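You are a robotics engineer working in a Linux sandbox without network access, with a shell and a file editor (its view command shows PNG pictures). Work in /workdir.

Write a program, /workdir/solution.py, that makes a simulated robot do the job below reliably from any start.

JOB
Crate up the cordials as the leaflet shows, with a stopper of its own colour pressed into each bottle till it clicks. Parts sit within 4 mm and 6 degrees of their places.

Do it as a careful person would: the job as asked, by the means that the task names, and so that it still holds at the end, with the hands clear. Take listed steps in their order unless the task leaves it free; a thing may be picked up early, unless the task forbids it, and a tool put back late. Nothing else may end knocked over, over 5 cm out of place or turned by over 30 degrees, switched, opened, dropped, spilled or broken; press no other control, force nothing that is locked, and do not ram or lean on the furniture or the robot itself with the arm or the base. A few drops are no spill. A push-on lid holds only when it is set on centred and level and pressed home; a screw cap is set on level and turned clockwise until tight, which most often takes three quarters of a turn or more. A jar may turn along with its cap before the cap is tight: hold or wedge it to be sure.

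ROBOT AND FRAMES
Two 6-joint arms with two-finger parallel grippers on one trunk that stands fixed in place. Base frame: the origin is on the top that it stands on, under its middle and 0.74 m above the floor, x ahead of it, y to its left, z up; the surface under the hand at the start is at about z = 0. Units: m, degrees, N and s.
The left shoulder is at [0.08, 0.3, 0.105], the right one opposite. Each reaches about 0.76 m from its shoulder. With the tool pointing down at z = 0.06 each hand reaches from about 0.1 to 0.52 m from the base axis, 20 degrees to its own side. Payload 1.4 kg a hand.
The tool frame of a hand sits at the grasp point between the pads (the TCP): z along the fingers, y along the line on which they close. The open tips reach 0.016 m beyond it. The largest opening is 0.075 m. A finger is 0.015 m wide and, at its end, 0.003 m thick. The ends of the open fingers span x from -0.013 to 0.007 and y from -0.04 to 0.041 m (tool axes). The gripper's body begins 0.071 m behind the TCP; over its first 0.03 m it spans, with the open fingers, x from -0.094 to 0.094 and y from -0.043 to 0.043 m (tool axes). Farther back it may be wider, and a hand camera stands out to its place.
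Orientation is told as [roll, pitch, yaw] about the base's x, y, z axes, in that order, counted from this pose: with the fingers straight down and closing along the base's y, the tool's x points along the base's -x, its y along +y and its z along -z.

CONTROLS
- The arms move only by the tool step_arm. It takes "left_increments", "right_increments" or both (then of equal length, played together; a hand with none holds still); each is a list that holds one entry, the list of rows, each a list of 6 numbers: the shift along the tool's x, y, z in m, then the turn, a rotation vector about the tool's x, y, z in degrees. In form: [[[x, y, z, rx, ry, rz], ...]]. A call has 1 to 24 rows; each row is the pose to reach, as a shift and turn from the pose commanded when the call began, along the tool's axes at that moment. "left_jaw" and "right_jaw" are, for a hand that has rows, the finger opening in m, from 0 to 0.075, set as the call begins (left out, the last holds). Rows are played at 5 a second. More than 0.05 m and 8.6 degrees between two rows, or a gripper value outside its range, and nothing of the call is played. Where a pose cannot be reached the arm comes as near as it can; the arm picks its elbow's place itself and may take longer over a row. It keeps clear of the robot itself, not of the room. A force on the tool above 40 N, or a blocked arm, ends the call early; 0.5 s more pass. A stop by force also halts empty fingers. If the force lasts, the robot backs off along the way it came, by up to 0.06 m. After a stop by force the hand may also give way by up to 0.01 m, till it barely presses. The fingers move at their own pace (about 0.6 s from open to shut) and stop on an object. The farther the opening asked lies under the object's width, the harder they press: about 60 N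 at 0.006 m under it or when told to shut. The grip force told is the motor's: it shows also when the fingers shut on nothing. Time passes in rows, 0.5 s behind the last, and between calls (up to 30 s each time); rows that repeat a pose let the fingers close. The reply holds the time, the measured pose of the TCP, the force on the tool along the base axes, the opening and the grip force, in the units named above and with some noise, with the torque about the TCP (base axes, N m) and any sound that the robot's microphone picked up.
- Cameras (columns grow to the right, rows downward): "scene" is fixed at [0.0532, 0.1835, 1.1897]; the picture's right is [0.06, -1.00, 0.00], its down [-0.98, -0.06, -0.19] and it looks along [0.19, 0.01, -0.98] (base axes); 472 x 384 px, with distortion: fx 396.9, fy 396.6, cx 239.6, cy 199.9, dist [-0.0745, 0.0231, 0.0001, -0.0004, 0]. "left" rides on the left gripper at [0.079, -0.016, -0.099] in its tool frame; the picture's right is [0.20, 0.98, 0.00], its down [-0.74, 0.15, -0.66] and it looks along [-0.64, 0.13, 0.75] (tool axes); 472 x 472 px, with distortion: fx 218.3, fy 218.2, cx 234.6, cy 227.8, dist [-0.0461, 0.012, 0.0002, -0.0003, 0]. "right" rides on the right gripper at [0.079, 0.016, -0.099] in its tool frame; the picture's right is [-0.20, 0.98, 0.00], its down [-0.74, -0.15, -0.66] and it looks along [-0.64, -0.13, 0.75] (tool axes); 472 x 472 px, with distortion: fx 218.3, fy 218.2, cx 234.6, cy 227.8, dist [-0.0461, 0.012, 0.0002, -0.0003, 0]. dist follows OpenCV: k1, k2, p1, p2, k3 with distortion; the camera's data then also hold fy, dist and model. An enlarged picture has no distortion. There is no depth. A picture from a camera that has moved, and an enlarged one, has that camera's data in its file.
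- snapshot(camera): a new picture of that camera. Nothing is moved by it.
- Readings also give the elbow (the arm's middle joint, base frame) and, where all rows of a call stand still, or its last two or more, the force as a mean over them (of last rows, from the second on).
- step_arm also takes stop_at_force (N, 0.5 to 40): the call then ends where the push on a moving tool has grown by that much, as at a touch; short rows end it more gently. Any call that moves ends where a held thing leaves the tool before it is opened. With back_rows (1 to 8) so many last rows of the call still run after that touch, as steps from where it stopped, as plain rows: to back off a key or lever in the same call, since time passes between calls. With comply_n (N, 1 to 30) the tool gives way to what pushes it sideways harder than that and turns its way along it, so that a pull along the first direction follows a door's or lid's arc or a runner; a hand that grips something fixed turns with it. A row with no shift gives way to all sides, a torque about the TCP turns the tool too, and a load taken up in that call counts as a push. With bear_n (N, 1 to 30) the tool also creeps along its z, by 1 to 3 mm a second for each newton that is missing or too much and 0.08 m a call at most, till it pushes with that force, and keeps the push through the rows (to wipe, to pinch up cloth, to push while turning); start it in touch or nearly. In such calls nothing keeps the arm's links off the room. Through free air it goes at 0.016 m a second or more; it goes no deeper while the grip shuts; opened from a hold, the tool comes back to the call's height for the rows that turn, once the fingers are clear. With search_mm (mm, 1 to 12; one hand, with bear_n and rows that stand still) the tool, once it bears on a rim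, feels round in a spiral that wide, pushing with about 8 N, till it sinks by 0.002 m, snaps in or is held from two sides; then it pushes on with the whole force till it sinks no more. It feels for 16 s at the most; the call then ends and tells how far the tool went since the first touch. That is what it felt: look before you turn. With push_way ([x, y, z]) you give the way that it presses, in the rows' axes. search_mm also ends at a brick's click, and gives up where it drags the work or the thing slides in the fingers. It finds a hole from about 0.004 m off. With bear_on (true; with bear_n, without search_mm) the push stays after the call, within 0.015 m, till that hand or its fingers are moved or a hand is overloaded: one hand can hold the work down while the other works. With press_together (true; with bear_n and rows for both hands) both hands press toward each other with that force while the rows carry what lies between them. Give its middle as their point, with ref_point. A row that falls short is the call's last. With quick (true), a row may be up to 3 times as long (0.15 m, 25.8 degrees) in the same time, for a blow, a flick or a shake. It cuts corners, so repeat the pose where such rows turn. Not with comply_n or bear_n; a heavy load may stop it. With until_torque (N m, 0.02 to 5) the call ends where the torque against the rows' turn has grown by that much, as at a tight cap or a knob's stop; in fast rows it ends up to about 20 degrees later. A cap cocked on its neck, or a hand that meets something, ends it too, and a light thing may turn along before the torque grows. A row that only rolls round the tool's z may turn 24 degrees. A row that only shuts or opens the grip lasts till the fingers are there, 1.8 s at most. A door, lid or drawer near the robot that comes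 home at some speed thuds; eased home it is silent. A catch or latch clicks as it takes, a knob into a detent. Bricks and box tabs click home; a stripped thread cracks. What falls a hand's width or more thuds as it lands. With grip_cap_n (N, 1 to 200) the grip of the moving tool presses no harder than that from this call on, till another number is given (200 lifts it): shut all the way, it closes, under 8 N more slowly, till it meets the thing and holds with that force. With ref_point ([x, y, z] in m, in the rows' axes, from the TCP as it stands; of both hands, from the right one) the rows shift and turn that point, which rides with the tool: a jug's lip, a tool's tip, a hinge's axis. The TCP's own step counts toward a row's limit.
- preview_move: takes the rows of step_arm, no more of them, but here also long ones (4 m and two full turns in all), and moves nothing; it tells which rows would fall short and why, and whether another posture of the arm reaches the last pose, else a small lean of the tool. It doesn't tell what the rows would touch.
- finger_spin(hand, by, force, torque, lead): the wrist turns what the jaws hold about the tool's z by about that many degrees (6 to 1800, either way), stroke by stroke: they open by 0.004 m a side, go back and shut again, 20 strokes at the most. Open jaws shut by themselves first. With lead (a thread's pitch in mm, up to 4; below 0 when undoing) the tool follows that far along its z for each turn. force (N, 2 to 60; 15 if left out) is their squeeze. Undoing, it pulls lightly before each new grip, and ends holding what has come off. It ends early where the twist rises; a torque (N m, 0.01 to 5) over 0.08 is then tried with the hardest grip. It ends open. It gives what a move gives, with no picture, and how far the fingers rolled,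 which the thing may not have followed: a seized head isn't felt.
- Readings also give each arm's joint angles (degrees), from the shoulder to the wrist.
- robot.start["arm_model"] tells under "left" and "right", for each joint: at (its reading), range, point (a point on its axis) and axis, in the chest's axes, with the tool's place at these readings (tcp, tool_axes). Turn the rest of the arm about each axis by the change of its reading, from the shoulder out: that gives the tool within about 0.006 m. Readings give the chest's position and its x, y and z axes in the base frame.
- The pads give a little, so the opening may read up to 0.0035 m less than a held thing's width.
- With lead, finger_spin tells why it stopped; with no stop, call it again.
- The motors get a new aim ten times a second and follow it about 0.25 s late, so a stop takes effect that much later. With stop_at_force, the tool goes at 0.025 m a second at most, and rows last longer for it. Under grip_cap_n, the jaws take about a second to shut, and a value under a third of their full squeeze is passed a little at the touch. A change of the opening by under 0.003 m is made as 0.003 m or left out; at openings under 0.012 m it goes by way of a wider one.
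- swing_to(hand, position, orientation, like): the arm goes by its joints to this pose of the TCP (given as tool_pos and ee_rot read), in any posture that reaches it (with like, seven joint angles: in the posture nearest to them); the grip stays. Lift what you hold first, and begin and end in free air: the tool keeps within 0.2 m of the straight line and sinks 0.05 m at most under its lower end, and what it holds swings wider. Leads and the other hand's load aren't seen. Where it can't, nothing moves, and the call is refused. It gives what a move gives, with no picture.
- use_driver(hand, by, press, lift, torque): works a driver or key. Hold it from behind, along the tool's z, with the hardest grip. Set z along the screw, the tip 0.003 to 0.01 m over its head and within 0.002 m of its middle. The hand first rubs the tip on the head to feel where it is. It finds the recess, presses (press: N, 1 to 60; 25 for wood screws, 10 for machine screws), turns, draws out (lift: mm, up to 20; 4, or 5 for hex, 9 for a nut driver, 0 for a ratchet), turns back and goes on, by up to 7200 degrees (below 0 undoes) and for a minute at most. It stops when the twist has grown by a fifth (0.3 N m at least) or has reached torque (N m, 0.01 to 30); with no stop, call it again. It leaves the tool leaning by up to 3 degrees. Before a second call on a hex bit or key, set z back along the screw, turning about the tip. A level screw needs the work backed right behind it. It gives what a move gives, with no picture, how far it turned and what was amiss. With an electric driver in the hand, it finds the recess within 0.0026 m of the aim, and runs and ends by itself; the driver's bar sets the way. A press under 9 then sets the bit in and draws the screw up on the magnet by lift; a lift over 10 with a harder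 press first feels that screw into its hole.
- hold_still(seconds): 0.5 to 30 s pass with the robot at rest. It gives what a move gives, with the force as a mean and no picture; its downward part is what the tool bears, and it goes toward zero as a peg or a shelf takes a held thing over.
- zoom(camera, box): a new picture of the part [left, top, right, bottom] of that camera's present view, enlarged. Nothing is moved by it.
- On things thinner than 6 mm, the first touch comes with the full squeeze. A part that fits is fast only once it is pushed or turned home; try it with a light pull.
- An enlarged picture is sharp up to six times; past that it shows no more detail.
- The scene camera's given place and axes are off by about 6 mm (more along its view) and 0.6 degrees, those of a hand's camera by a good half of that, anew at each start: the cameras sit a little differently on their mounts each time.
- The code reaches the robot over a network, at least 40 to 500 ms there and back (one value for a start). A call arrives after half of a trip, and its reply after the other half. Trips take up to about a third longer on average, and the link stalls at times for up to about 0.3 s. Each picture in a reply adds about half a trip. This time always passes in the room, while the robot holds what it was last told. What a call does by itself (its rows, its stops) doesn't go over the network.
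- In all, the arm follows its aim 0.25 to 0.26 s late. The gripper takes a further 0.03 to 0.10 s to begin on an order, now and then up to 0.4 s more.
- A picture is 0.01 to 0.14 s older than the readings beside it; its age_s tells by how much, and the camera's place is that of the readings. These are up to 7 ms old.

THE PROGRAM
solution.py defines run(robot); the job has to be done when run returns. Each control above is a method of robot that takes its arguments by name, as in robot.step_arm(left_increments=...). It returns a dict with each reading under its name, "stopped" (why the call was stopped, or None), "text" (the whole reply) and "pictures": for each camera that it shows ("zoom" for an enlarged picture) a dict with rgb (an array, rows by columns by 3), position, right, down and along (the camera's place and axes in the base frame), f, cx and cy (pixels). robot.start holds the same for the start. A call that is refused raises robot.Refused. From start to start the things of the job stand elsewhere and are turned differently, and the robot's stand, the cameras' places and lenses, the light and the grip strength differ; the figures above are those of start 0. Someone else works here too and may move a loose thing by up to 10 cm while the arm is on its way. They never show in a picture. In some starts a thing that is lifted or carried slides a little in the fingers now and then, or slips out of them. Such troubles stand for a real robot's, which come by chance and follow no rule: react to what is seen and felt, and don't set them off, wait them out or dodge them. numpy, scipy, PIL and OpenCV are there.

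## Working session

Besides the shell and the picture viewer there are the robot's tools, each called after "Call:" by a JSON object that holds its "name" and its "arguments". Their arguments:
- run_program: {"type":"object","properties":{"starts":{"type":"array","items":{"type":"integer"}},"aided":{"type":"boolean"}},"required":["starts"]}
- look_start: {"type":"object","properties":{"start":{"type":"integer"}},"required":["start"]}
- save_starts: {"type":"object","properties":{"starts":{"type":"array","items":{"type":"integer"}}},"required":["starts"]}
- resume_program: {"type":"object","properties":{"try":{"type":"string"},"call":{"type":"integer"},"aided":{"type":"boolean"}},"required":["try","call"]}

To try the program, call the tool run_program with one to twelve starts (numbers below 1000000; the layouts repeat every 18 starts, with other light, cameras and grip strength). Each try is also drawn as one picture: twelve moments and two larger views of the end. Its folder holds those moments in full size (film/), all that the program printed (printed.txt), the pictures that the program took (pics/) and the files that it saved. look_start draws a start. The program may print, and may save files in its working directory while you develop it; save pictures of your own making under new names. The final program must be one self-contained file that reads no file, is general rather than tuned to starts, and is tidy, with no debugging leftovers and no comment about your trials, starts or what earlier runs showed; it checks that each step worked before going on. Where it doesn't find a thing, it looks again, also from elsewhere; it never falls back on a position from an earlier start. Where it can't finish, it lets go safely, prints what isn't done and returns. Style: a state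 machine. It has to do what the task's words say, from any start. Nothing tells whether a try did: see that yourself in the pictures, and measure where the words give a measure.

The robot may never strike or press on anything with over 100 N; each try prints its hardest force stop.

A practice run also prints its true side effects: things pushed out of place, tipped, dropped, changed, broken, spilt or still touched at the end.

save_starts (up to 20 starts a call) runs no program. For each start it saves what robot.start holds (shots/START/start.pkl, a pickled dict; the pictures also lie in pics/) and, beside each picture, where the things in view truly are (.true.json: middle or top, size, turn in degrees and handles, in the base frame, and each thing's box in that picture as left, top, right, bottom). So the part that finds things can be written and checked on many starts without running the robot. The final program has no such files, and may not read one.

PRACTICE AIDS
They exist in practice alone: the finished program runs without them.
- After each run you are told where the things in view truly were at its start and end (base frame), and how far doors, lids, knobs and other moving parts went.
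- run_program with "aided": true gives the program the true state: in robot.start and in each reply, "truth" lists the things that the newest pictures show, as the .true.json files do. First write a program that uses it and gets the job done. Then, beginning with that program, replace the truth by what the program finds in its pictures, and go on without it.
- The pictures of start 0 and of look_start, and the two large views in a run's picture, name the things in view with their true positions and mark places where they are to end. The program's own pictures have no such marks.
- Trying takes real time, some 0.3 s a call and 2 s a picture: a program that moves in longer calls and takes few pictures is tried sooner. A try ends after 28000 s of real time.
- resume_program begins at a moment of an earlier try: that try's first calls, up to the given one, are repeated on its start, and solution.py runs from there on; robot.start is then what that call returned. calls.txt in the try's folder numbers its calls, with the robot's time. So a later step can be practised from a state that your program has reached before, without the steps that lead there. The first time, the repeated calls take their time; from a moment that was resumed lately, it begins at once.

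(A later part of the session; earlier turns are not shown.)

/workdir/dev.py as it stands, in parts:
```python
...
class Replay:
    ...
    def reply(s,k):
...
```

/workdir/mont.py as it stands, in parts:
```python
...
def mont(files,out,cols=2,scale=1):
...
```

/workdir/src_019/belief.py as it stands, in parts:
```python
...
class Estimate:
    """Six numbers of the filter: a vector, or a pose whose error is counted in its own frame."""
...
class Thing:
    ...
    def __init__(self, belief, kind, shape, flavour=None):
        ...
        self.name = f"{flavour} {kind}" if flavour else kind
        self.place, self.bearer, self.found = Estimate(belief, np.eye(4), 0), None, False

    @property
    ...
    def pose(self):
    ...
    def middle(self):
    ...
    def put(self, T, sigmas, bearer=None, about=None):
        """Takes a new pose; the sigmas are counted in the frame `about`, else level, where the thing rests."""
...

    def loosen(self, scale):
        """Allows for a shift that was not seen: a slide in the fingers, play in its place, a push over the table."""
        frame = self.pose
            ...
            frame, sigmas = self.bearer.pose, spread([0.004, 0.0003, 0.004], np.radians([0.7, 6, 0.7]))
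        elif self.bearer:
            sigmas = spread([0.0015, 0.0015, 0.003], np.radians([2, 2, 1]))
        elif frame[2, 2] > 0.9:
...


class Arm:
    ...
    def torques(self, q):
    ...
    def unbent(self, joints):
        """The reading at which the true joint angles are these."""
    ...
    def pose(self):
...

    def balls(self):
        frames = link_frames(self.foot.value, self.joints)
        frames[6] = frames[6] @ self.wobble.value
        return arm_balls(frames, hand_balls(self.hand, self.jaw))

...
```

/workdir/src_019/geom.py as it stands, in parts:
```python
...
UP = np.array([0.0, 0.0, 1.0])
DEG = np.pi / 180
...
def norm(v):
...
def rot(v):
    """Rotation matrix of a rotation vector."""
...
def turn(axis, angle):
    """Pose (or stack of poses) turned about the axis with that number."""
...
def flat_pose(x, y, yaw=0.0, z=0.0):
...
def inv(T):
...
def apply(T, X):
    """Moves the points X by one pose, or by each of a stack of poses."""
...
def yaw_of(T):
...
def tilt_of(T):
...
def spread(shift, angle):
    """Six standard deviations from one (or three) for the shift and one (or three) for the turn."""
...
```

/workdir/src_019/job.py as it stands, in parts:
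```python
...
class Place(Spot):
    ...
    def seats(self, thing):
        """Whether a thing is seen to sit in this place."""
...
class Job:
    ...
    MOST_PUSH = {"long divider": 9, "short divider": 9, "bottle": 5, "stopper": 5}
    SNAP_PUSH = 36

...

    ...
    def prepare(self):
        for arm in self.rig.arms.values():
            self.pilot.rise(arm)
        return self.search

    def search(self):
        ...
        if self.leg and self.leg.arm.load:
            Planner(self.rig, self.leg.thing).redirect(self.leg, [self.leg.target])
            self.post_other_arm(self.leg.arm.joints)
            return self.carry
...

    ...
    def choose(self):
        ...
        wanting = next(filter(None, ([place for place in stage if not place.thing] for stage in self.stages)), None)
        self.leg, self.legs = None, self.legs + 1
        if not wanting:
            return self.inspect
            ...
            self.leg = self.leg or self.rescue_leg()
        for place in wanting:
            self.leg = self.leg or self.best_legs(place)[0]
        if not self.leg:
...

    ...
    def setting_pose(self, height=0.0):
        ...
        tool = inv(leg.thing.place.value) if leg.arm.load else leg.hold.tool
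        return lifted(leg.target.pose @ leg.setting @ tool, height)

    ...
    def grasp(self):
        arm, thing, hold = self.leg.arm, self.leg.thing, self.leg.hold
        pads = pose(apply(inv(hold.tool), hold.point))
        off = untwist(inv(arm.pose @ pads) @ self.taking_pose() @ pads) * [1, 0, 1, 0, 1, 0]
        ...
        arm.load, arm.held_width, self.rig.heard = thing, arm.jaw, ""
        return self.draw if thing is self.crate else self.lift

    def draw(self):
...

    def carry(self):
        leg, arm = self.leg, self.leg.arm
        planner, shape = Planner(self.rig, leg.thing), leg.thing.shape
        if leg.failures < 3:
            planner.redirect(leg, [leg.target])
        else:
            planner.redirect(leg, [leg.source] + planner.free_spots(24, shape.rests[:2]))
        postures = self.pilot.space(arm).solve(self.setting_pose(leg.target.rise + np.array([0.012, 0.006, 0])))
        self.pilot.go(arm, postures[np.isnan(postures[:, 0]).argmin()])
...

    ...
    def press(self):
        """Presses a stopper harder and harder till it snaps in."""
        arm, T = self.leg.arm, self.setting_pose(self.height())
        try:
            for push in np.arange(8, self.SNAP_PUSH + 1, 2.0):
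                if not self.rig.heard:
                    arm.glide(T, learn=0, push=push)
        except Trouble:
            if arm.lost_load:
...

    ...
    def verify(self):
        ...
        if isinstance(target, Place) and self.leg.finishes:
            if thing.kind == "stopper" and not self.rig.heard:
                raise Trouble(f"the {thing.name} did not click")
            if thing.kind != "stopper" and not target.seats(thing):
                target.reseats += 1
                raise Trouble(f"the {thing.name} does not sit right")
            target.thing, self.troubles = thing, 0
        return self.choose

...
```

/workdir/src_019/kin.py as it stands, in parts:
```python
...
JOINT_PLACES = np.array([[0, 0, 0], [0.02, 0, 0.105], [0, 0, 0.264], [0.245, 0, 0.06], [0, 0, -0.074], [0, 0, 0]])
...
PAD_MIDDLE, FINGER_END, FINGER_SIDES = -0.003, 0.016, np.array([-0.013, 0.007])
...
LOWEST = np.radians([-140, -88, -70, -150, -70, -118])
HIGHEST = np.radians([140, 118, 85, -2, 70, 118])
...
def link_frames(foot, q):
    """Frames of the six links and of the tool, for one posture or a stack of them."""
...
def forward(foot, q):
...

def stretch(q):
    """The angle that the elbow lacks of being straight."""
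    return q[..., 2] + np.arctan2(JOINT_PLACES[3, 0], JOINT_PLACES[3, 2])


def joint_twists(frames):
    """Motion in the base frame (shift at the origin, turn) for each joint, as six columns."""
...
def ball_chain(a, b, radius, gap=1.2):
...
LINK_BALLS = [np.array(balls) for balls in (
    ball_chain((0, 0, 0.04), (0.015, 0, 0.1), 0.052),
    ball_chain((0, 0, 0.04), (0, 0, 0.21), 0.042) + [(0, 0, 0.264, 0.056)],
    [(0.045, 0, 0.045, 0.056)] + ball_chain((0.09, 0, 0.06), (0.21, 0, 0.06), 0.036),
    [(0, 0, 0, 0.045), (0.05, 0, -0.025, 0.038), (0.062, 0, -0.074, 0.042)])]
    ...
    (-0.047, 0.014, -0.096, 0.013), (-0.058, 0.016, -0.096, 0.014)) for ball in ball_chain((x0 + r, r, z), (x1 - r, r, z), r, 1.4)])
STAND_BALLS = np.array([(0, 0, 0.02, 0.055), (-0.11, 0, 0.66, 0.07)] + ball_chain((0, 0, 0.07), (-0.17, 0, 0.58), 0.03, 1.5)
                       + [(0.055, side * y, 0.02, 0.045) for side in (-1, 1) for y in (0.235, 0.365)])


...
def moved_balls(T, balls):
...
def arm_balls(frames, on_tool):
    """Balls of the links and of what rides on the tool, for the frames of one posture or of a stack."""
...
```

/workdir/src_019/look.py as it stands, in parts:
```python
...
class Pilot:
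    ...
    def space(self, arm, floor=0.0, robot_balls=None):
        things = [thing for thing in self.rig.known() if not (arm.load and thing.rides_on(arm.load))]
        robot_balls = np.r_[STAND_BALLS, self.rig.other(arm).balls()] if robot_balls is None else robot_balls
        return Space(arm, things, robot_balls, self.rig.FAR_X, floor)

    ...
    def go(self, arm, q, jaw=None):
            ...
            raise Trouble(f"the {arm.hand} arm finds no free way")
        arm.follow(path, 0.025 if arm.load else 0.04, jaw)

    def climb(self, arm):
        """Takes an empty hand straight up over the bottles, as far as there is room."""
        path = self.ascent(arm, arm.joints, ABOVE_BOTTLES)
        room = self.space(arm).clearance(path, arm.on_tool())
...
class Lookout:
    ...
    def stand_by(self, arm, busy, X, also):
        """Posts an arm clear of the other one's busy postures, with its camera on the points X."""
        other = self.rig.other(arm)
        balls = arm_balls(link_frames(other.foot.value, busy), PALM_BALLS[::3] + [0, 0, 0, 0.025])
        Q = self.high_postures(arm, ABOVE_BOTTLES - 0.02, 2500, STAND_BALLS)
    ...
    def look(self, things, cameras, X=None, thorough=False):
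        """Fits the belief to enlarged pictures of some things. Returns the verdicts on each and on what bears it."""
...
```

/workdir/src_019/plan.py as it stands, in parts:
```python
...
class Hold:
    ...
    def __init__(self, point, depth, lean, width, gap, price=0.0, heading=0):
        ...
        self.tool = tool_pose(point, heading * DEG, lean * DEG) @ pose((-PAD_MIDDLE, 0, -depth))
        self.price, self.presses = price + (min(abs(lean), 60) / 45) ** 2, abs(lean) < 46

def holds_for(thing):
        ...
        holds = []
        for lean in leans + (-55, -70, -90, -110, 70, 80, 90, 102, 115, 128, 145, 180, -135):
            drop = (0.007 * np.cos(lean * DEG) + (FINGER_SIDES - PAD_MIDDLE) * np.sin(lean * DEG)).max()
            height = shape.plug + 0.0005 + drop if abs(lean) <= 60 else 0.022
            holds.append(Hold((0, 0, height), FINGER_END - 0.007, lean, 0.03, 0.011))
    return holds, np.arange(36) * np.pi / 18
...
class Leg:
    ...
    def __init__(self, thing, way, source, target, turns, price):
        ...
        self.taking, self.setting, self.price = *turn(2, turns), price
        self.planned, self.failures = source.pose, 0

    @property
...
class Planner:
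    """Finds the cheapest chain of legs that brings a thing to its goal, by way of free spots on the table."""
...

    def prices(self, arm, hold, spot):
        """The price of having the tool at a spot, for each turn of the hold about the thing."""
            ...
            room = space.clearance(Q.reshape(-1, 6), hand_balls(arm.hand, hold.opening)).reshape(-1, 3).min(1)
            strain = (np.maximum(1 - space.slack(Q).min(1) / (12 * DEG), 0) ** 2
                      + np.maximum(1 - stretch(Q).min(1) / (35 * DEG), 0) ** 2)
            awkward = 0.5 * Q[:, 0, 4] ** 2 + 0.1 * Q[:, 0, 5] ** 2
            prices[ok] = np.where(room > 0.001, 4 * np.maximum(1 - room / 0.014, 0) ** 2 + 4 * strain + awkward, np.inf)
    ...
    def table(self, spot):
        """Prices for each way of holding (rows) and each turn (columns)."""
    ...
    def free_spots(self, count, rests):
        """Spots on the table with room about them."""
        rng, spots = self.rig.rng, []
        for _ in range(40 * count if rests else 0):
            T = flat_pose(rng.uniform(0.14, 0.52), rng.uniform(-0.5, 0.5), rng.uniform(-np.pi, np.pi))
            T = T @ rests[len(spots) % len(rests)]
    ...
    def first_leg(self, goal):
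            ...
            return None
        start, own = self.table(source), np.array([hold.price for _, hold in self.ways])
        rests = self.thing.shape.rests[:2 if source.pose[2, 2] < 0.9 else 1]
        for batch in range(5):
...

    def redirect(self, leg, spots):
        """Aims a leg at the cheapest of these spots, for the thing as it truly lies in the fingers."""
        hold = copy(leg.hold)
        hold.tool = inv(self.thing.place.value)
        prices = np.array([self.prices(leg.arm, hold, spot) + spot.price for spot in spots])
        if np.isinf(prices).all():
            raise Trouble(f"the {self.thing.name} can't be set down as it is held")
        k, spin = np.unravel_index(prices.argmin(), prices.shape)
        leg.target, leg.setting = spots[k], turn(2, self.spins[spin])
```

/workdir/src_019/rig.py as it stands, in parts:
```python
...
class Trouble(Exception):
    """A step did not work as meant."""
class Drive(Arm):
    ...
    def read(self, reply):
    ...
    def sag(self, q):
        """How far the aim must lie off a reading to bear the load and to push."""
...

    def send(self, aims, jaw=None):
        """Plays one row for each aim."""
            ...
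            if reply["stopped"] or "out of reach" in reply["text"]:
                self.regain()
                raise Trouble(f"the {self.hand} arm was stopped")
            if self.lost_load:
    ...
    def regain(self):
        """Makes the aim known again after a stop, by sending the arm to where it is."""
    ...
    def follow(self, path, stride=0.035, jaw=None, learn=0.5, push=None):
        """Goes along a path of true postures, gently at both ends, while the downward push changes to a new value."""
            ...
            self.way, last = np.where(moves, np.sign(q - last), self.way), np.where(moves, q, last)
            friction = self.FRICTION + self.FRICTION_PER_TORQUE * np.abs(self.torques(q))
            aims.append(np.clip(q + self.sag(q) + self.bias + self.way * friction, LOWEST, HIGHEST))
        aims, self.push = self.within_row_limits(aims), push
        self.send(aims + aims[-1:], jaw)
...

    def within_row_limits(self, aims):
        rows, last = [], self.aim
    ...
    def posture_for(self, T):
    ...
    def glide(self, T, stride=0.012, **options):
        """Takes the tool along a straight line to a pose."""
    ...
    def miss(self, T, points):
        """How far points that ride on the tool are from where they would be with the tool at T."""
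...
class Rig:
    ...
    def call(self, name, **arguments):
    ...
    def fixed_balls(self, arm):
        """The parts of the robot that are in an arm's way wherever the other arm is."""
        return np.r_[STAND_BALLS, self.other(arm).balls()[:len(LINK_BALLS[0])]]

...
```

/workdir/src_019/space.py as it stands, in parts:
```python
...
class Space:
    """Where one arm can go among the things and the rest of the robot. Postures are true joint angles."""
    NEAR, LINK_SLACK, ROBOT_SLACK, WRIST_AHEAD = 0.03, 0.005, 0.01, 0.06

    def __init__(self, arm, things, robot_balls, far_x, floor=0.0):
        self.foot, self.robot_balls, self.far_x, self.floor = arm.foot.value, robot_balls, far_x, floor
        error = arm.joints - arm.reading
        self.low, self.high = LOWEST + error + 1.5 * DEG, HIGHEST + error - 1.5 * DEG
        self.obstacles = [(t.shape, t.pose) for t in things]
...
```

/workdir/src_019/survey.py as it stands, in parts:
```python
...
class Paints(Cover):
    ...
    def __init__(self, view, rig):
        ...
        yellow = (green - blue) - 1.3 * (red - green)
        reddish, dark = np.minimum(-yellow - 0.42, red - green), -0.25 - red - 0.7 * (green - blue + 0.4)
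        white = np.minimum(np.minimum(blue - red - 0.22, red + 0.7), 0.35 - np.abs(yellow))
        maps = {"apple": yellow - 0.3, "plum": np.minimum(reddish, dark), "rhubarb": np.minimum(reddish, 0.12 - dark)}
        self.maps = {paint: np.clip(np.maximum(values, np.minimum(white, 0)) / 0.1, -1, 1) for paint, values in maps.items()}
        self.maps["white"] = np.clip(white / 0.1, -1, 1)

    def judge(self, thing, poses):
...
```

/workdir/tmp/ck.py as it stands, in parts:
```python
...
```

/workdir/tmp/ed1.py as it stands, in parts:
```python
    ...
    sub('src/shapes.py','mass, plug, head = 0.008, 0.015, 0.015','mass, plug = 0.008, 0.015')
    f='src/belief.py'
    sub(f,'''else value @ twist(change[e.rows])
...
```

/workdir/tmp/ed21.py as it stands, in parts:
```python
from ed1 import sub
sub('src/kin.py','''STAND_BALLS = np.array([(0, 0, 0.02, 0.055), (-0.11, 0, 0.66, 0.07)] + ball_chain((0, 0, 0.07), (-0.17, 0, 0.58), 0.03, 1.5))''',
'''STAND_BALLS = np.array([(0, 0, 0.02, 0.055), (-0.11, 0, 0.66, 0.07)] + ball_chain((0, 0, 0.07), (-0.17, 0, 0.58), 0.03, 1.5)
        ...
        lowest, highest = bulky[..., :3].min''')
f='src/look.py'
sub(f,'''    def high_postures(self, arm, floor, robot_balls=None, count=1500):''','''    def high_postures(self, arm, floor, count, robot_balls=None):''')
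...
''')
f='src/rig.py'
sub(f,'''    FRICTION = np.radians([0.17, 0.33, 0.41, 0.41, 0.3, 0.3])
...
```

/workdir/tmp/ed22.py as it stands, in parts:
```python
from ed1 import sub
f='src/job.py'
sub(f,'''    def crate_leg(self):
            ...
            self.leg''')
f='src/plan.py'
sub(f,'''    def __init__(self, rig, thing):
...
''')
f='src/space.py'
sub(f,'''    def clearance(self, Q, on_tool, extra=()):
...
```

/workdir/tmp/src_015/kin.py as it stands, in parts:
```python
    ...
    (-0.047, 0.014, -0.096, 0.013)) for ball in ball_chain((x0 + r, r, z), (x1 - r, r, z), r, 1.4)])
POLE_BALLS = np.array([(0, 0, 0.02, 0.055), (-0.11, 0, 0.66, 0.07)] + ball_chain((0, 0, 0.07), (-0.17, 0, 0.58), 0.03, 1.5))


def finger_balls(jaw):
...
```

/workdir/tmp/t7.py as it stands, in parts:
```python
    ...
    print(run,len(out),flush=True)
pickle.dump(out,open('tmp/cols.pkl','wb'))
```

View /workdir/tmp/a.png

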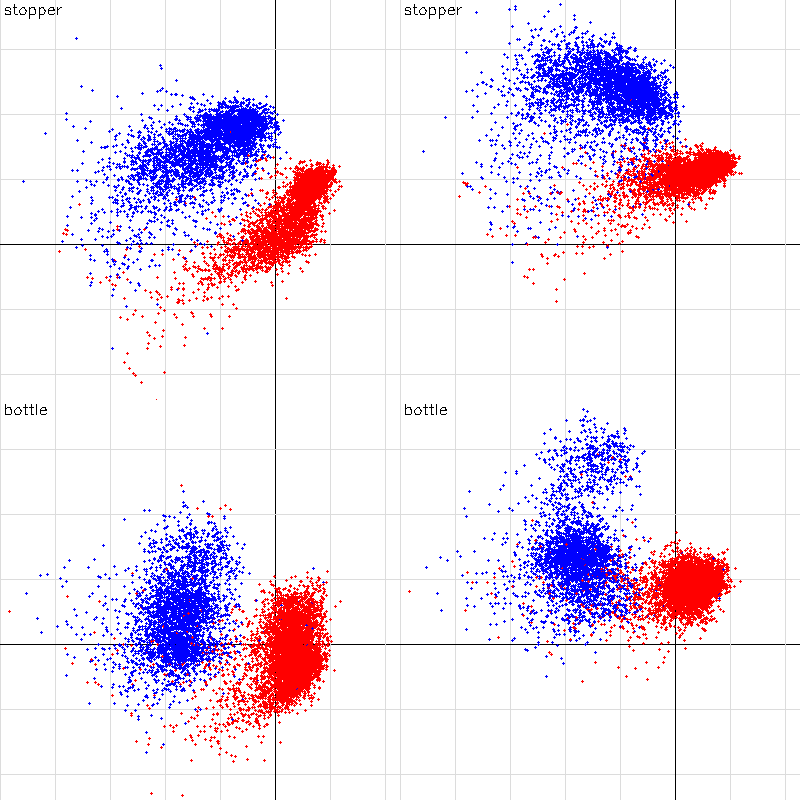

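```bash
cd /workdir && cat > tmp/t8.py <<'E'
from ck import *
out=pickle.load(open('tmp/cols.pkl','rb'))
M=np.array([o[4] for o in out]); PX=np.array([o[5] for o in out]); plum=np.array(['plum' in o[3] for o in out]); st=np.array(['stopper' in o[3] for o in out]); sc=np.array([o[2]=='scene' for o in out])
def rep(name,f):
    s=''
    for X in (M[:,None],PX):
        d=f(*np.moveaxis(X,-1,0))
        for sel in (st&plum,st&~plum,~st&plum,~st&~plum): s+=' %5.1f'%(100*((d[sel]>0)!=plum[sel,None]).mean())
        s+=' |'
    d=f(*M.T); s+=' scene %d'%((d>0)!=plum)[sc].sum()
    print('%-28s'%name,s)
rep('old',lambda r,g,b:-0.25-r-0.7*(g-b+0.4)-.06)
for a in (.7,.85,1,1.15):
  for c in (.5,.6,.7):
    rep('b-r-%.2fr-%.1f'%(a,c),lambda r,g,b:b-r-a*r-c)
for a,e,c in ((.8,.3,.65),(.7,.3,.6),(1,.3,.7),(1,.5,.8),(.8,.5,.75)): rep('%s'%((a,e,c),),lambda r,g,b:(1-e)*(b-r)+e*(b-g)-a*r-c)
E
./py tmp/t8.py
```

```text
old                             0.0   2.7   0.4   1.3 |   0.4  11.1   1.6   4.5 | scene 28
b-r-0.70r-0.5                   0.0   0.0   6.8   0.1 |   0.6   1.9  14.6   1.3 | scene 102
b-r-0.70r-0.6                   0.0   0.0  17.7   0.1 |   1.3   1.3  24.3   1.0 | scene 248
b-r-0.70r-0.7                   0.0   0.0  32.1   0.1 |   2.6   0.9  35.7   0.7 | scene 378
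b-r-0.85r-0.5                   0.0   0.2   1.5   0.1 |   0.3   2.7   7.3   1.6 | scene 22
b-r-0.85r-0.6                   0.0   0.1   5.4   0.1 |   0.7   1.7  13.3   1.2 | scene 80
b-r-0.85r-0.7                   0.0   0.0  13.6   0.1 |   1.5   1.2  21.9   1.0 | scene 188
b-r-1.00r-0.5                   0.0   0.6   0.6   0.2 |   0.2   3.7   4.1   2.0 | scene 8
b-r-1.00r-0.6                   0.0   0.3   1.4   0.1 |   0.5   2.4   7.0   1.6 | scene 20
b-r-1.00r-0.7                   0.0   0.2   4.5   0.1 |   0.9   1.7  12.2   1.2 | scene 66
b-r-1.15r-0.5                   0.0   0.9   0.5   0.2 |   0.2   5.0   2.7   2.3 | scene 7
b-r-1.15r-0.6                   0.0   0.5   0.8   0.2 |   0.3   3.5   4.2   1.8 | scene 13
b-r-1.15r-0.7                   0.0   0.4   1.6   0.1 |   0.7   2.3   6.8   1.5 | scene 20
(0.8, 0.3, 0.65)                0.0   0.2   2.5   0.1 |   0.8   2.1   9.5   1.4 | scene 34
(0.7, 0.3, 0.6)                 0.0   0.1   3.0   0.1 |   0.7   2.1  10.6   1.4 | scene 43
(1, 0.3, 0.7)                   0.0   0.5   1.1   0.1 |   0.6   2.9   5.9   1.7 | scene 15
(1, 0.5, 0.8)                   0.0   0.5   1.1   0.1 |   1.0   2.9   6.6   1.7 | scene 16
(0.8, 0.5, 0.75)                0.0   0.3   2.5   0.1 |   1.1   2.1  10.1   1.5 | scene 35
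```

```bash
cd /workdir && ls tmp/*.py | tr '\n' ' '; cat tmp/sv.py | head -50; grep -n "maps\[" src/*.py; ls runs | tr '\n' ' '; df -h . | tail -1
```

```text
tmp/aims.py tmp/aims2.py tmp/ba.py tmp/ck.py tmp/e1.py tmp/e10.py tmp/e2.py tmp/e3.py tmp/e4.py tmp/e5.py tmp/e6.py tmp/e7.py tmp/e8.py tmp/e9.py tmp/ed.py tmp/ed1.py tmp/ed2.py tmp/ed20.py tmp/ed21.py tmp/ed22.py tmp/ed23.py tmp/ed3.py tmp/ed4.py tmp/ed5.py tmp/ed6.py tmp/ed7.py tmp/ed8.py tmp/exp_block.py tmp/fb.py tmp/feas.py tmp/feas2.py tmp/feas3.py tmp/fits.py tmp/gs.py tmp/gs2.py tmp/gs3.py tmp/lag.py tmp/m2.py tmp/m3.py tmp/m4.py tmp/meas.py tmp/mos.py tmp/probe.py tmp/q1.py tmp/q2.py tmp/q3.py tmp/raw.py tmp/recorder.py tmp/reg.py tmp/replay.py tmp/solution_017.py tmp/stop1.py tmp/sv.py tmp/t.py tmp/t1.py tmp/t2.py tmp/t3.py tmp/t4.py tmp/t5.py tmp/t6.py tmp/t7.py tmp/t8.py tmp/things.py tmp/trace.py tmp/vd.py from dev import *
sys.path.insert(0,'tmp')
from mos import *
from survey import *
import time
def tname(x):
    n=x['name'].split(); return {'crate':'crate','rack':'rack','block':'block','leaflet':'leaflet'}.get(n[-1]) or (x['name'] if n[-1]=='divider' else FLAV[n[0]]+' '+n[-1])
def compare(rig,i):
    out=[]
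    for t in rig.things:
        xs=[x for x in LAY[i] if tname(x)==t.name]
        if not t.known: out.append('MISS '+t.name); continue
        if not xs: continue
        x=min(xs,key=lambda x:norm(x['centre']-t.middle)); e=norm(x['centre']-t.middle)*1e3
        if e>22 or abs(tilt_of(t.pose)/DEG-x['tilt'])>10 or x['tilt']>10: out.append('%s e%.0f tilt %.0f/%.0f az %.0f/%.0f'%(t.name,e,tilt_of(t.pose)/DEG,x['tilt'],np.arctan2(t.pose[1,2],t.pose[0,2])/DEG,x['yaw']))
    return out
if __name__=='__main__':
  for i in map(int,sys.argv[1:]) if sys.argv[1:] else range(18):
    rig,views,balls=load(i); S=Survey(rig); rig.balls=lambda: balls[0]; v=stitched(views[1:10]); t0=time.time(); S.search(Paints(v,rig))
    print(i,'%.1fs'%(time.time()-t0),compare(rig,i),'leaf',S.leaflet.pose[:2,3].round(2))
  import resource; print('maxrss',resource.getrusage(0).ru_maxrss//1024)
src/survey.py:68:        self.maps["white"] = np.clip(white / 0.1, -1, 1)
src/survey.py:76:        uv, colour, whole = self.view.project(Y), self.maps[thing.flavour], areas.sum(1)
src/survey.py:77:        values = np.where(patches[:, 6] > 0, self.sample(self.maps["white"], uv), self.sample(colour, uv))
src/survey.py:82:        spill = np.maximum(2 * self.sample(colour, halo), self.sample(self.maps["white"], halo) / 2).clip(0).mean(1)
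src/survey.py:94:        values = np.where(patches[:, 6] > 0, *(self.at(self.maps[paint], uv) for paint in ("white", thing.flavour)))
src/survey.py:100:        v, u = np.nonzero((self.maps[thing.flavour] > 0.5) & (self.open > 0))
src/survey.py:149:            white = cv2.blur(cv2.remap(self.paints.maps["white"], uv, None, cv2.INTER_NEAREST), (13, 13))
002_start0 003_start3 004_start21 004_start3 004_start39 005_start3 006_start21 007_start14 007_start21 008_start0 008_start1 008_start2 008_start3 008_start4 008_start5 008_start6 008_start7 008_start8 009_start10 009_start11 009_start12 009_start13 009_start14 009_start15 009_start16 009_start17 009_start9 010_start3 010_start4 011_start1 012_start3 013_start6 014_start11 015_start11 016_start19 016_start20 016_start21 016_start22 016_start23 016_start24 016_start25 016_start26 016_start30 016_start32 016_start33 016_start35 017_start19 017_start20 017_start21 017_start24 017_start26 017_start29 018_start21 019_start36 019_start37 019_start41 019_start43 019_start44 019_start45 019_start49 019_start50 019_start52 019_start53 019_start57 020_start0 /dev/vda        252G  4.4G   77G   6% /
```

```bash
cd /workdir && ./py tmp/sv.py > tmp/sv_old.txt 2>&1; cat > tmp/ed30.py <<'E'
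from ed1 import sub
f='src/survey.py'
sub(f,'''        reddish, dark = np.minimum(-yellow - 0.42, red - green), -0.25 - red - 0.7 * (green - blue + 0.4)
        white = np.minimum(np.minimum(blue - red - 0.22, red + 0.7), 0.35 - np.abs(yellow))
        maps = {"apple": yellow - 0.3, "plum": np.minimum(reddish, dark), "rhubarb": np.minimum(reddish, 0.12 - dark)}
        self.maps = {paint: np.clip(np.maximum(values, np.minimum(white, 0)) / 0.1, -1, 1) for paint, values in maps.items()}
        self.maps["white"] = np.clip(white / 0.1, -1, 1)
''','''        reddish = np.minimum(-yellow - 0.42, red - green)
        white = np.minimum(np.minimum(blue - red - 0.22, red + 0.7), 0.35 - np.abs(yellow))
        self.maps = {"white": np.clip(white / 0.1, -1, 1)}
        for kind, purple in (("bottle", blue - 2.15 * red - 0.55), ("stopper", blue - 1.7 * red - 0.6)):
            for flavour, values in (("apple", yellow - 0.3), ("plum", np.minimum(reddish, purple)),
                                    ("rhubarb", np.minimum(reddish, 0.1 - purple))):
                self.maps[f"{flavour} {kind}"] = np.clip(np.maximum(values, np.minimum(white, 0)) / 0.1, -1, 1)
''')
sub(f,'self.maps[thing.flavour]','self.maps[thing.name]',2)
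sub(f,'("white", thing.flavour)','("white", thing.name)')

f='src/belief.py'
sub(f,'''        self.place, self.bearer, self.found = Estimate(belief, np.eye(4), 0), None, False
''','''        self.place, self.bearer = Estimate(belief, np.eye(4), 0), None
        self.found, self.seated, self.failed_ways = False, False, []
''')
sub(f,'''    def loosen(self, scale):
        """Allows''','''    def seat(self, height):
        """From now on the thing is taken to stand upright at this height on what bears it."""
        x, y, _ = apply(self.place.value, UP * self.shape.height / 2)
        self.put(self.bearer.pose @ flat_pose(x, y, yaw_of(self.place.value), height), 0, self.bearer)
        self.seated = True
        self.loosen(0.7)

    def loosen(self, scale):
        """Allows''')
sub(f,'''        elif self.bearer:
            sigmas = spread([0.0015''','''        elif self.seated:
            sigmas = spread([0.0015, 0.0015, 0], np.radians([0, 0, 1]))
        elif self.bearer:
            sigmas = spread([0.0015''')

f='src/kin.py'
sub(f,'''STAND_BALLS = np.array([(0, 0, 0.02, 0.055), (-0.11, 0, 0.66, 0.07)] + ball_chain((0, 0, 0.07), (-0.17, 0, 0.58), 0.03, 1.5)
                       + [(0.055, side * y, 0.02, 0.045) for side in (-1, 1) for y in (0.235, 0.365)])
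''','''POLE_BALLS = np.array([(0, 0, 0.02, 0.055), (-0.11, 0, 0.66, 0.07)] + ball_chain((0, 0, 0.07), (-0.17, 0, 0.58), 0.03, 1.5))
FOOT_BALLS = np.array([(-0.005, y, 0.02, 0.045) for y in (-0.065, 0.065)])
''')
sub(f,'''def stretch(q):
    """The angle that the elbow lacks of being straight."""
    return q[..., 2] + np.arctan2(JOINT_PLACES[3, 0], JOINT_PLACES[3, 2])


''','')

f='src/space.py'
sub(f,'''    NEAR, LINK_SLACK, ROBOT_SLACK, WRIST_AHEAD = 0.03, 0.005, 0.01, 0.06
''','''    NEAR, LINK_SLACK, ROBOT_SLACK, WRIST_AHEAD = 0.03, 0.005, 0.01, 0.06
    LOW_MARGINS = np.radians([1.5, 1.5, 12, 1.5, 1.5, 1.5])  # a nearly straight elbow can't be steered
''')
sub(f,'LOWEST + error + 1.5 * DEG','LOWEST + error + self.LOW_MARGINS')

f='src/rig.py'
sub(f,'''                self.regain()
                raise Trouble(f"the {self.hand} arm was stopped")''','''                for arm in self.rig.arms.values():
                    if arm is self or f"{arm.hand} hand" in str(reply["stopped"]):
                        arm.regain()
                raise Trouble(f"the {self.hand} arm was stopped")''')
sub(f,'''            friction = self.FRICTION + self.FRICTION_PER_TORQUE * np.abs(self.torques(q))
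            aims.append(np.clip(q + self.sag(q) + self.bias + self.way * friction, LOWEST, HIGHEST))
''','''            aims.append(self.aim_for(q))
''')
sub(f,'''    def send(self, aims, jaw=None):''','''    def aim_for(self, q):
        friction = self.FRICTION + self.FRICTION_PER_TORQUE * np.abs(self.torques(q))
        return np.clip(q + self.sag(q) + self.bias + self.way * friction, LOWEST, HIGHEST)

    def send(self, aims, jaw=None):''')
sub(f,'''    def within_row_limits(self, aims):''','''    def pulse(self, T, peak):
        """Pushes down ever harder at a pose and eases off again, all in one call."""
        joints, ramp, aims = self.posture_for(T), np.linspace(self.push, peak, 12), []
        if np.isnan(joints).any():
            joints = self.joints
        for self.push in np.r_[ramp[1:], peak, ramp[::-1]]:
            aims.append(self.aim_for(self.unbent(joints)))
        self.send(self.within_row_limits(aims))

    def within_row_limits(self, aims):''')
sub(f,'''    def balls(self):
        return np.concatenate([arm.balls() for arm in self.arms.values()] + [STAND_BALLS])
''','''    def stand_balls(self):
        shift = np.mean([(arm.foot.value - arm.nominal_foot)[:, 3] for arm in self.arms.values()], 0)
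        return np.concatenate([POLE_BALLS + shift] + [moved_balls(arm.foot.value, FOOT_BALLS) for arm in self.arms.values()])

    def balls(self):
        return np.concatenate([arm.balls() for arm in self.arms.values()] + [self.stand_balls()])
''')
sub(f,'''        """The parts of the robot that are in an arm's way wherever the other arm is."""
        return np.r_[STAND_BALLS, self.other(arm).balls()[:len(LINK_BALLS[0])]]''','''        """The parts of the robot that are in an arm's way wherever the other arm is. They may be passed closely."""
        return np.r_[self.stand_balls(), self.other(arm).balls()[:len(LINK_BALLS[0])]] - [0, 0, 0, 0.007]''')

f='src/look.py'
sub(f,'np.r_[STAND_BALLS, self.rig.other(arm).balls()]','np.r_[self.rig.stand_balls(), self.rig.other(arm).balls()]')
sub(f,'''        other = self.rig.other(arm)
        balls = arm_balls(link_frames(other''','''        other, stand = self.rig.other(arm), self.rig.stand_balls()
        balls = arm_balls(link_frames(other''')
sub(f,'STAND_BALLS','stand',2)
sub(f,'''        arm.follow(path, 0.025 if arm.load else 0.04, jaw)
''','''        arm.follow(path, 0.025 if arm.load else 0.04, jaw)
        if norm(arm.miss(forward(arm.foot.value, q), UP * 0)) > 0.02:
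            arm.regain()
            raise Trouble(f"the {arm.hand} arm has not arrived")
''')

f='src/plan.py'
sub(f,'abs(lean) < 46','abs(lean) < 56')
sub(f,'''        for lean in leans + (-55, -70, -90, -110, 70, 80, 90, 102, 115, 128, 145, 180, -135):
            drop = (0.007 * np.cos(lean * DEG) + (FINGER_SIDES - PAD_MIDDLE) * np.sin(lean * DEG)).max()
            height = shape.plug + 0.0005 + drop if abs(lean) <= 60 else 0.022
''','''        for lean in leans + (-55, -70, -90, -110, -135, -155, 70, 80, 90, 102, 115, 128, 140, 155, 180):
            beyond = 0.007 * abs(np.cos(lean * DEG)) + 0.01 * abs(np.sin(lean * DEG))
            height = shape.plug + 0.0005 + beyond if abs(lean) <= 60 else 0.022 if abs(lean) < 120 else 0.026 - beyond
''')
sub(f,'''        self.planned, self.failures = source.pose, 0
''','''        self.slant, self.planned, self.failures = np.eye(4), source.pose, 0
''')
sub(f,'''            strain = (np.maximum(1 - space.slack(Q).min(1) / (12 * DEG), 0) ** 2
                      + np.maximum(1 - stretch(Q).min(1) / (35 * DEG), 0) ** 2)
''','''            strain = np.maximum(1 - space.slack(Q).min(1) / (12 * DEG), 0) ** 2
''')
sub(f,'''        rng, spots = self.rig.rng, []
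''','''        rng, spots = self.rig.rng, []
        sides = np.clip([other.middle[1] for other in self.others] + [-0.38, 0.38], -0.5, 0.5)
''')
sub(f,'rng.uniform(-0.5, 0.5)','rng.uniform(sides.min(), sides.max())')
sub(f,'''        start, own = self.table(source), np.array([hold.price for _, hold in self.ways])
''','''        start, own = self.table(source), np.array([self.own_price(*way) for way in self.ways])
''')
sub(f,'''    def prices(self, arm, hold, spot):''','''    def own_price(self, arm, hold):
        """A way of holding costs more for each failure with one like it."""
        return hold.price + 1.5 * sum(arm is tried and np.abs(hold.tool - like.tool).max() < 0.22
                                      for tried, like in self.thing.failed_ways)

    def prices(self, arm, hold, spot):''')
s=open(f).read(); s=s[:s.index('    def redirect(')]+'''    def redirect(self, leg, spots):
        """Aims a leg at the cheapest of these spots, for the thing as it truly lies in the fingers.

        Where it must, the thing comes down a little aslant. Returns whether there is a way.
        """
        hold, tool, angles, prices = copy(leg.hold), inv(self.thing.place.value), (0, 2, -2, 4, -4), []
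        slants = [pose(R=rot(tool[:3, 1] * angle * DEG)) for angle in angles]
        for angle, slant in zip(angles, slants):
            hold.tool = slant @ tool
            prices.append([self.prices(leg.arm, hold, spot) + spot.price + 1.5 * abs(angle) for spot in spots])
        if np.isinf(prices).all():
            return False
        i, k, spin = np.unravel_index(np.argmin(prices), np.shape(prices))
        leg.target, leg.setting, leg.slant = spots[k], turn(2, self.spins[spin]), slants[i]
        return True
'''; open(f,'w').write(s)

f='src/job.py'
sub(f,'SNAP_PUSH = 36','SNAP_PUSHES = (20, 28, 36, 44, 52)')
sub(f,'''            Planner(self.rig, self.leg.thing).redirect(self.leg, [self.leg.target])
''','''            self.aim_leg()
''')
sub(f,'''        self.leg, self.legs = None, self.legs + 1
''','''        if self.leg and self.leg.failures:
            self.leg.thing.failed_ways.append((self.leg.arm, self.leg.hold))
        self.leg, self.legs = None, self.legs + 1
''')
sub(f,'''        for place in wanting:
            self.leg = self.leg or''','''        for place in sorted(wanting, key=lambda place: place.reseats * place.in_neck):
            self.leg = self.leg or''')
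sub(f,'leg.target.pose @ leg.setting @ tool, height','leg.target.pose @ leg.setting @ leg.slant @ tool, height')
sub(f,'''        arm, thing, hold = self.leg.arm, self.leg.thing, self.leg.hold
        pads =''','''        leg, arm, thing, hold = self.leg, self.leg.arm, self.leg.thing, self.leg.hold
        pads =''')
sub(f,'''        return self.draw if thing is self.crate else self.lift
''','''        if leg.source.in_neck and leg.source.bearer is leg.target.bearer and tilt_of(thing.pose) < 10 * DEG:
            leg.setting = turn(2, yaw_of(inv(leg.target.pose) @ thing.pose))
            return self.lower
        return self.draw if thing is self.crate else self.lift
''')
sub(f,'''    def carry(self):
        leg, arm = self.leg, self.leg.arm
        planner, shape = Planner(self.rig, leg.thing), leg.thing.shape
        if leg.failures < 3:
            planner.redirect(leg, [leg.target])
        else:
            planner.redirect(leg, [leg.source] + planner.free_spots(24, shape.rests[:2]))
''','''    def aim_leg(self):
        """Aims the held thing at its target or, where that has proved too hard, at any spot that takes it."""
        leg, planner = self.leg, Planner(self.rig, self.leg.thing)
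        if leg.failures >= 3 or not planner.redirect(leg, [leg.target]):
            leg.failures = max(leg.failures, 3)
            if not planner.redirect(leg, [leg.source] + planner.free_spots(24, leg.thing.shape.rests[:2])):
                raise Trouble(f"the {leg.thing.name} can't be set down as it is held")

    def carry(self):
        leg, arm = self.leg, self.leg.arm
        self.aim_leg()
''')
sub(f,'''        arm, T = self.leg.arm, self.setting_pose(self.height())
        try:
            for push in np.arange(8, self.SNAP_PUSH + 1, 2.0):
                if not self.rig.heard:
                    arm.glide(T, learn=0, push=push)
''','''        arm = self.leg.arm
        try:
            for push in self.SNAP_PUSHES:
                if not self.rig.heard:
                    arm.pulse(self.setting_pose(self.height()), push)
''')
sub(f,'''            if thing.kind == "stopper" and not self.rig.heard:
                raise Trouble(f"the {thing.name} did not click")
            if thing.kind != "stopper" and not target.seats(thing):
                target.reseats += 1
                raise Trouble(f"the {thing.name} does not sit right")
            target.thing, self.troubles = thing, 0
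''','''            if not (self.rig.heard if target.in_neck else target.seats(thing)):
                target.reseats += 1
                raise Trouble(f"the {thing.name} " + ("did not click" if target.in_neck else "does not sit right"))
            thing.seat(target.local[2, 3])
            target.thing, self.troubles = thing, 0
''')
E
./py tmp/ed30.py && ./py tmp/sv.py > tmp/sv_new.txt 2>&1; cut -c1-200 tmp/sv_old.txt | sed 's/leaf.*//' | grep -v "\[\] $"; echo; cut -c1-200 tmp/sv_new.txt | sed 's/leaf.*//' | grep -v "\[\] $"; grep -h "TEXT" runs/01[5-9]*/log.txt | cut -c12-100 | sed 's/[0-9.]\+/N/g' | sort | uniq -c
```

```text
1 3.7s ['apple bottle e85 tilt 87/0 az -25/-126', 'MISS plum stopper'] 
2 4.1s ['rhubarb bottle e21 tilt 89/90 az -148/115', 'rhubarb stopper e23 tilt 61/0 az -171/38'] 
3 4.1s ['apple stopper e11 tilt 67/90 az 12/98', 'rhubarb stopper e11 tilt 178/0 az -126/-91', 'rhubarb stopper e11 tilt 178/0 az -58/17'] 
4 3.7s ['MISS apple stopper', 'apple stopper e5 tilt 70/90 az -178/91'] 
5 3.6s ['MISS block', 'MISS plum stopper', 'MISS rhubarb stopper'] 
6 3.8s ['MISS plum stopper'] 
7 4.2s ['rhubarb stopper e19 tilt 91/64 az -172/-83'] 
8 3.8s ['MISS apple stopper'] 
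9 4.3s ['MISS plum bottle'] 
10 3.8s ['MISS block', 'plum stopper e472 tilt 0/0 az 104/21'] 
12 4.1s ['long divider e94 tilt 0/0 az 133/-125', 'short divider e55 tilt 0/0 az -34/-125', 'MISS plum bottle', 'plum stopper e4 tilt 71/64 az 6/30'] 
14 4.3s ['plum stopper e6 tilt 64/64 az 8/87'] 
15 4.0s ['MISS block', 'plum stopper e23 tilt 92/0 az 179/35', 'MISS apple stopper', 'MISS rhubarb stopper'] 
17 4.2s ['apple stopper e10 tilt 0/64 az -51/-72'] 
maxrss 275

1 3.9s ['apple bottle e85 tilt 87/0 az -25/-126', 'MISS plum stopper', 'plum stopper e10 tilt 63/0 az -100/84'] 
2 4.1s ['rhubarb bottle e9 tilt 90/90 az 33/115'] 
3 4.0s ['apple stopper e5 tilt 86/90 az 176/98', 'rhubarb stopper e880 tilt 0/0 az 152/-91', 'rhubarb stopper e853 tilt 0/0 az 61/-91'] 
4 3.9s ['MISS plum bottle', 'MISS apple stopper', 'apple stopper e6 tilt 68/90 az -170/91'] 
5 3.7s ['MISS block', 'MISS plum stopper', 'MISS rhubarb stopper'] 
6 3.9s ['MISS plum stopper'] 
7 4.1s ['rhubarb stopper e17 tilt 91/64 az -179/-83'] 
8 3.6s ['MISS apple stopper', 'rhubarb stopper e15 tilt 59/0 az 176/130'] 
9 4.0s ['MISS plum bottle'] 
10 3.7s ['MISS block', 'plum stopper e469 tilt 0/0 az 105/21'] 
12 3.6s ['long divider e92 tilt 0/0 az 83/-125', 'short divider e57 tilt 0/0 az -34/-125', 'MISS plum bottle', 'plum stopper e16 tilt 99/64 az -172/30', 'rhubarb stopper e246 tilt 64/0 az 29/-93'] lea
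14 3.7s ['plum stopper e16 tilt 92/64 az -179/87'] 
15 3.6s ['MISS block', 'plum stopper e22 tilt 91/0 az 179/35', 'MISS apple stopper', 'MISS rhubarb stopper'] 
17 3.9s ['apple stopper e10 tilt 0/64 az -50/-72'] 
maxrss 285
     80 TEXT heard: snap
      1 TEXT left hand out of reach, approached as far as the arm can: row N (row N: the arm woul
```

```bash
cd /workdir && cat > tmp/t9.py <<'E'
from sv import *
ims=[]
for i in map(int,sys.argv[1:]):
    rig,views,balls=load(i); S=Survey(rig); rig.balls=lambda: balls[0]; v=stitched(views[1:10]); P=Paints(v,rig); S.search(P)
    im=v.rgb.copy(); ms=[]
    for t in S.bottles+S.stoppers:
        if t.known:
            uv=v.pixels(t.middle[None])[0]; cv2.circle(im,tuple(uv.astype(int)),22,(0,255,0),2); cv2.putText(im,t.name[:2]+t.kind[0],tuple(uv.astype(int)+[22,0]),0,.9,(0,255,255),2)
    ms=np.dstack([(np.maximum(P.maps[c+' stopper'],0)*255).astype(np.uint8) for c in('rhubarb','apple','plum')]); mb=np.dstack([(np.maximum(P.maps[c+' bottle'],0)*255).astype(np.uint8) for c in('rhubarb','apple','plum')])
    h=im.shape[0]; ims+=[cv2.resize(x[:int(h*.85)],None,fx=.42,fy=.42,interpolation=cv2.INTER_AREA) for x in (im,ms,mb)]
mont(ims,'tmp/a.png',3)
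E
./py tmp/t9.py 3 4 12
```

```text
(no output)
```

View /workdir/tmp/a.png

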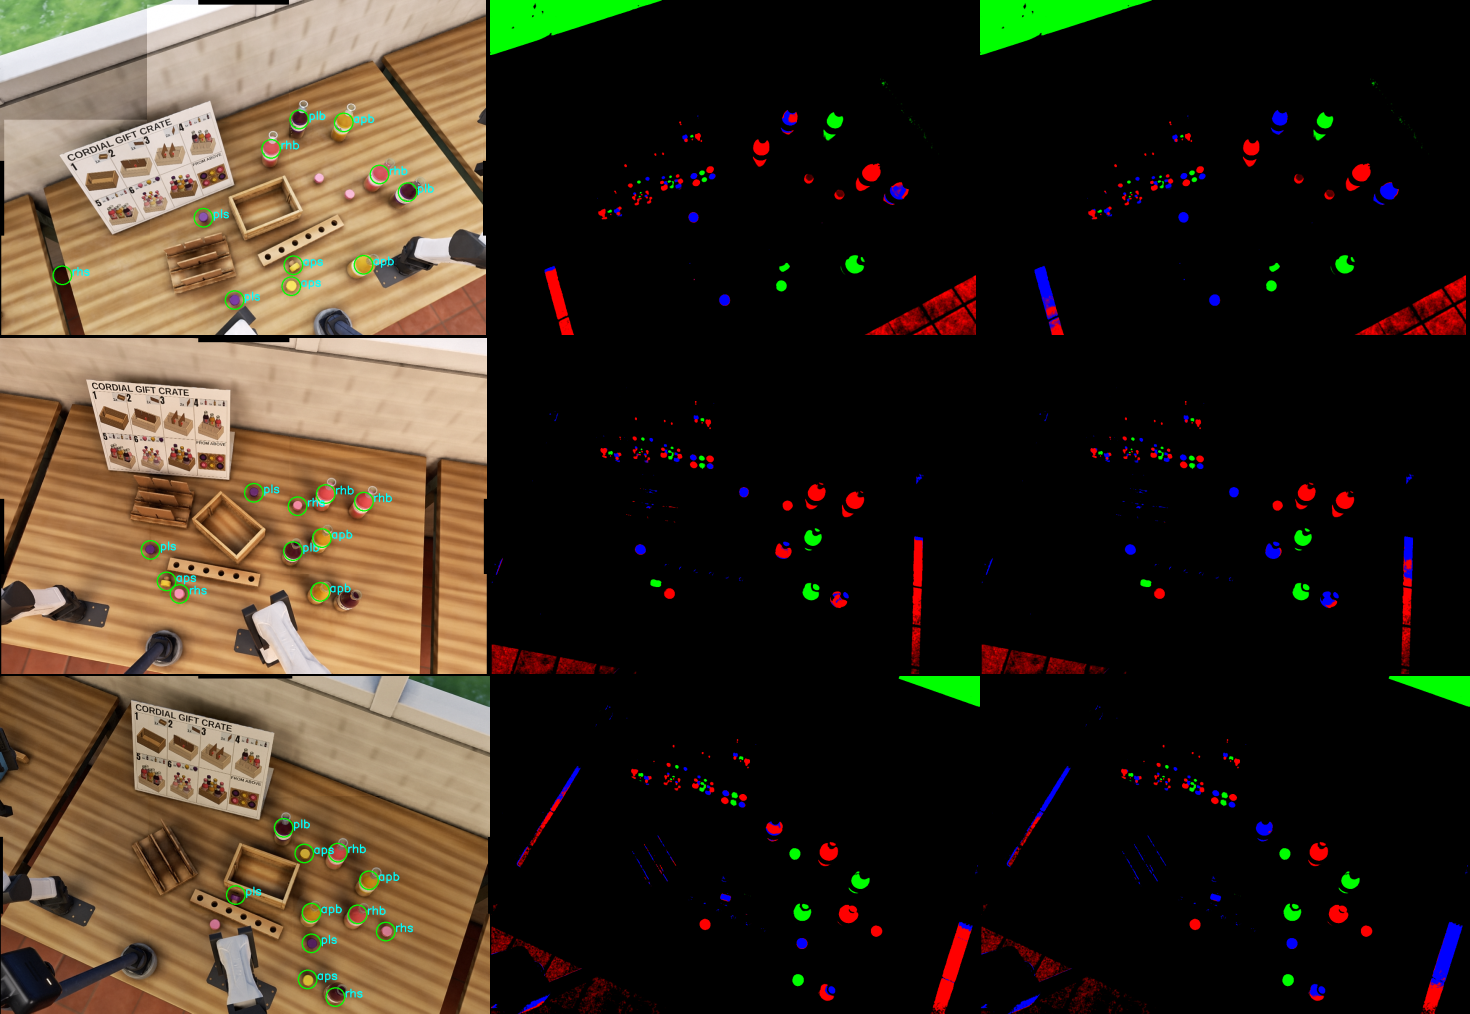

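```bash
cd /workdir && cat > tmp/t10.py <<'E'
from sv import *
np.set_printoptions(precision=2,suppress=True)
for i in range(18):
    rig,views,balls=load(i); S=Survey(rig); rig.balls=lambda: balls[0]; v=stitched(views[1:10]); P=Paints(v,rig)
    wood=np.median(rig.woods[v.camera],0); log=np.log(v.rgb.astype(np.float32)+10)-wood; s='%2d wood %s'%(i,(np.exp(wood)-10).round())
    for x in LAY[i]:
        if tname(x)=='rhubarb stopper':
            u,w=v.pixels(np.array([x['centre']]))[0].astype(int); win=np.s_[w-22:w+22,u-22:u+22]; L=log[win].reshape(-1,3); k=np.argsort(-(L[:,2]+L[:,0]-L[:,1]))[:150]
            r,g,b=np.median(L[k],0); y=(g-b)-1.3*(r-g)
            s+=' | %s -y %.2f r-g %.2f b-r %.2f b-g %.2f'%(np.median(v.rgb[win].reshape(-1,3)[k],0),-y,r-g,b-r,b-g)
    print(s)
E
./py tmp/t10.py
```

```text
 0 wood [174. 125.  76.] | [230. 147. 173.] -y 0.75 r-g 0.11 b-r 0.49 b-g 0.60 | [225. 135. 161.] -y 0.84 r-g 0.17 b-r 0.44 b-g 0.61
 1 wood [139. 107.  68.] | [219. 158. 191.] -y 0.67 r-g 0.07 b-r 0.51 b-g 0.58 | [202. 139. 178.] -y 0.77 r-g 0.11 b-r 0.52 b-g 0.63
 2 wood [154. 116.  75.] | [218. 134. 171.] -y 0.87 r-g 0.19 b-r 0.42 b-g 0.62 | [235. 162. 202.] -y 0.71 r-g 0.09 b-r 0.51 b-g 0.60
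 3 wood [185. 144.  96.] | [248. 188. 218.] -y 0.56 r-g 0.03 b-r 0.49 b-g 0.52 | [249. 188. 216.] -y 0.56 r-g 0.04 b-r 0.48 b-g 0.51
 4 wood [169. 115.  68.] | [249. 152. 182.] -y 0.78 r-g 0.11 b-r 0.52 b-g 0.64 | [242. 139. 164.] -y 0.84 r-g 0.17 b-r 0.45 b-g 0.62
 5 wood [158. 112.  69.] | [211. 199. 197.] -y 0.09 r-g -0.26 b-r 0.69 b-g 0.43 | [223. 144. 175.] -y 0.75 r-g 0.10 b-r 0.53 b-g 0.62
 6 wood [160. 119.  69.] | [229. 157. 185.] -y 0.75 r-g 0.08 b-r 0.56 b-g 0.64 | [231. 167. 196.] -y 0.68 r-g 0.03 b-r 0.61 b-g 0.64
 7 wood [142.  99.  55.] | [221. 137. 161.] -y 0.82 r-g 0.12 b-r 0.54 b-g 0.66 | [217.  130.5 146. ] -y 0.81 r-g 0.15 b-r 0.47 b-g 0.62
 8 wood [147. 118.  83.] | [200. 148. 181.] -y 0.62 r-g 0.08 b-r 0.43 b-g 0.51 | [197. 144. 178.] -y 0.64 r-g 0.09 b-r 0.43 b-g 0.52
 9 wood [159. 113.  66.] | [226. 137. 166.] -y 0.87 r-g 0.16 b-r 0.50 b-g 0.66 | [235. 152. 190.] -y 0.82 r-g 0.10 b-r 0.59 b-g 0.69
10 wood [149. 107.  64.] | [206. 124. 148.] -y 0.85 r-g 0.17 b-r 0.46 b-g 0.63 | [218. 144. 176.] -y 0.76 r-g 0.09 b-r 0.57 b-g 0.65
11 wood [149. 104.  59.] | [207. 110. 133.] -y 1.01 r-g 0.26 b-r 0.42 b-g 0.68 | [226. 142. 170.] -y 0.81 r-g 0.11 b-r 0.56 b-g 0.67
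12 wood [132.  93.  53.] | [201. 115. 142.] -y 0.95 r-g 0.20 b-r 0.48 b-g 0.69 | [209. 122. 144.] -y 0.88 r-g 0.18 b-r 0.46 b-g 0.64
13 wood [139.  93.  53.] | [208. 118. 141.] -y 0.88 r-g 0.16 b-r 0.50 b-g 0.67 | [206. 116. 141.] -y 0.90 r-g 0.17 b-r 0.51 b-g 0.68
14 wood [206. 143.  87.] | [255. 160. 198.] -y 0.79 r-g 0.10 b-r 0.56 b-g 0.66 | [255. 159. 182.] -y 0.72 r-g 0.11 b-r 0.48 b-g 0.58
15 wood [137. 104.  65.] | [201. 210. 220.] -y 0.07 r-g -0.30 b-r 0.76 b-g 0.46 | [223. 156. 193.] -y 0.73 r-g 0.08 b-r 0.53 b-g 0.62
16 wood [164. 119.  70.] | [243. 157. 189.] -y 0.80 r-g 0.11 b-r 0.54 b-g 0.65 | [236. 146. 178.] -y 0.86 r-g 0.15 b-r 0.51 b-g 0.66
17 wood [153. 113.  69.] | [215. 136. 166.] -y 0.82 r-g 0.14 b-r 0.48 b-g 0.63 | [223. 150. 182.] -y 0.74 r-g 0.09 b-r 0.54 b-g 0.62
```

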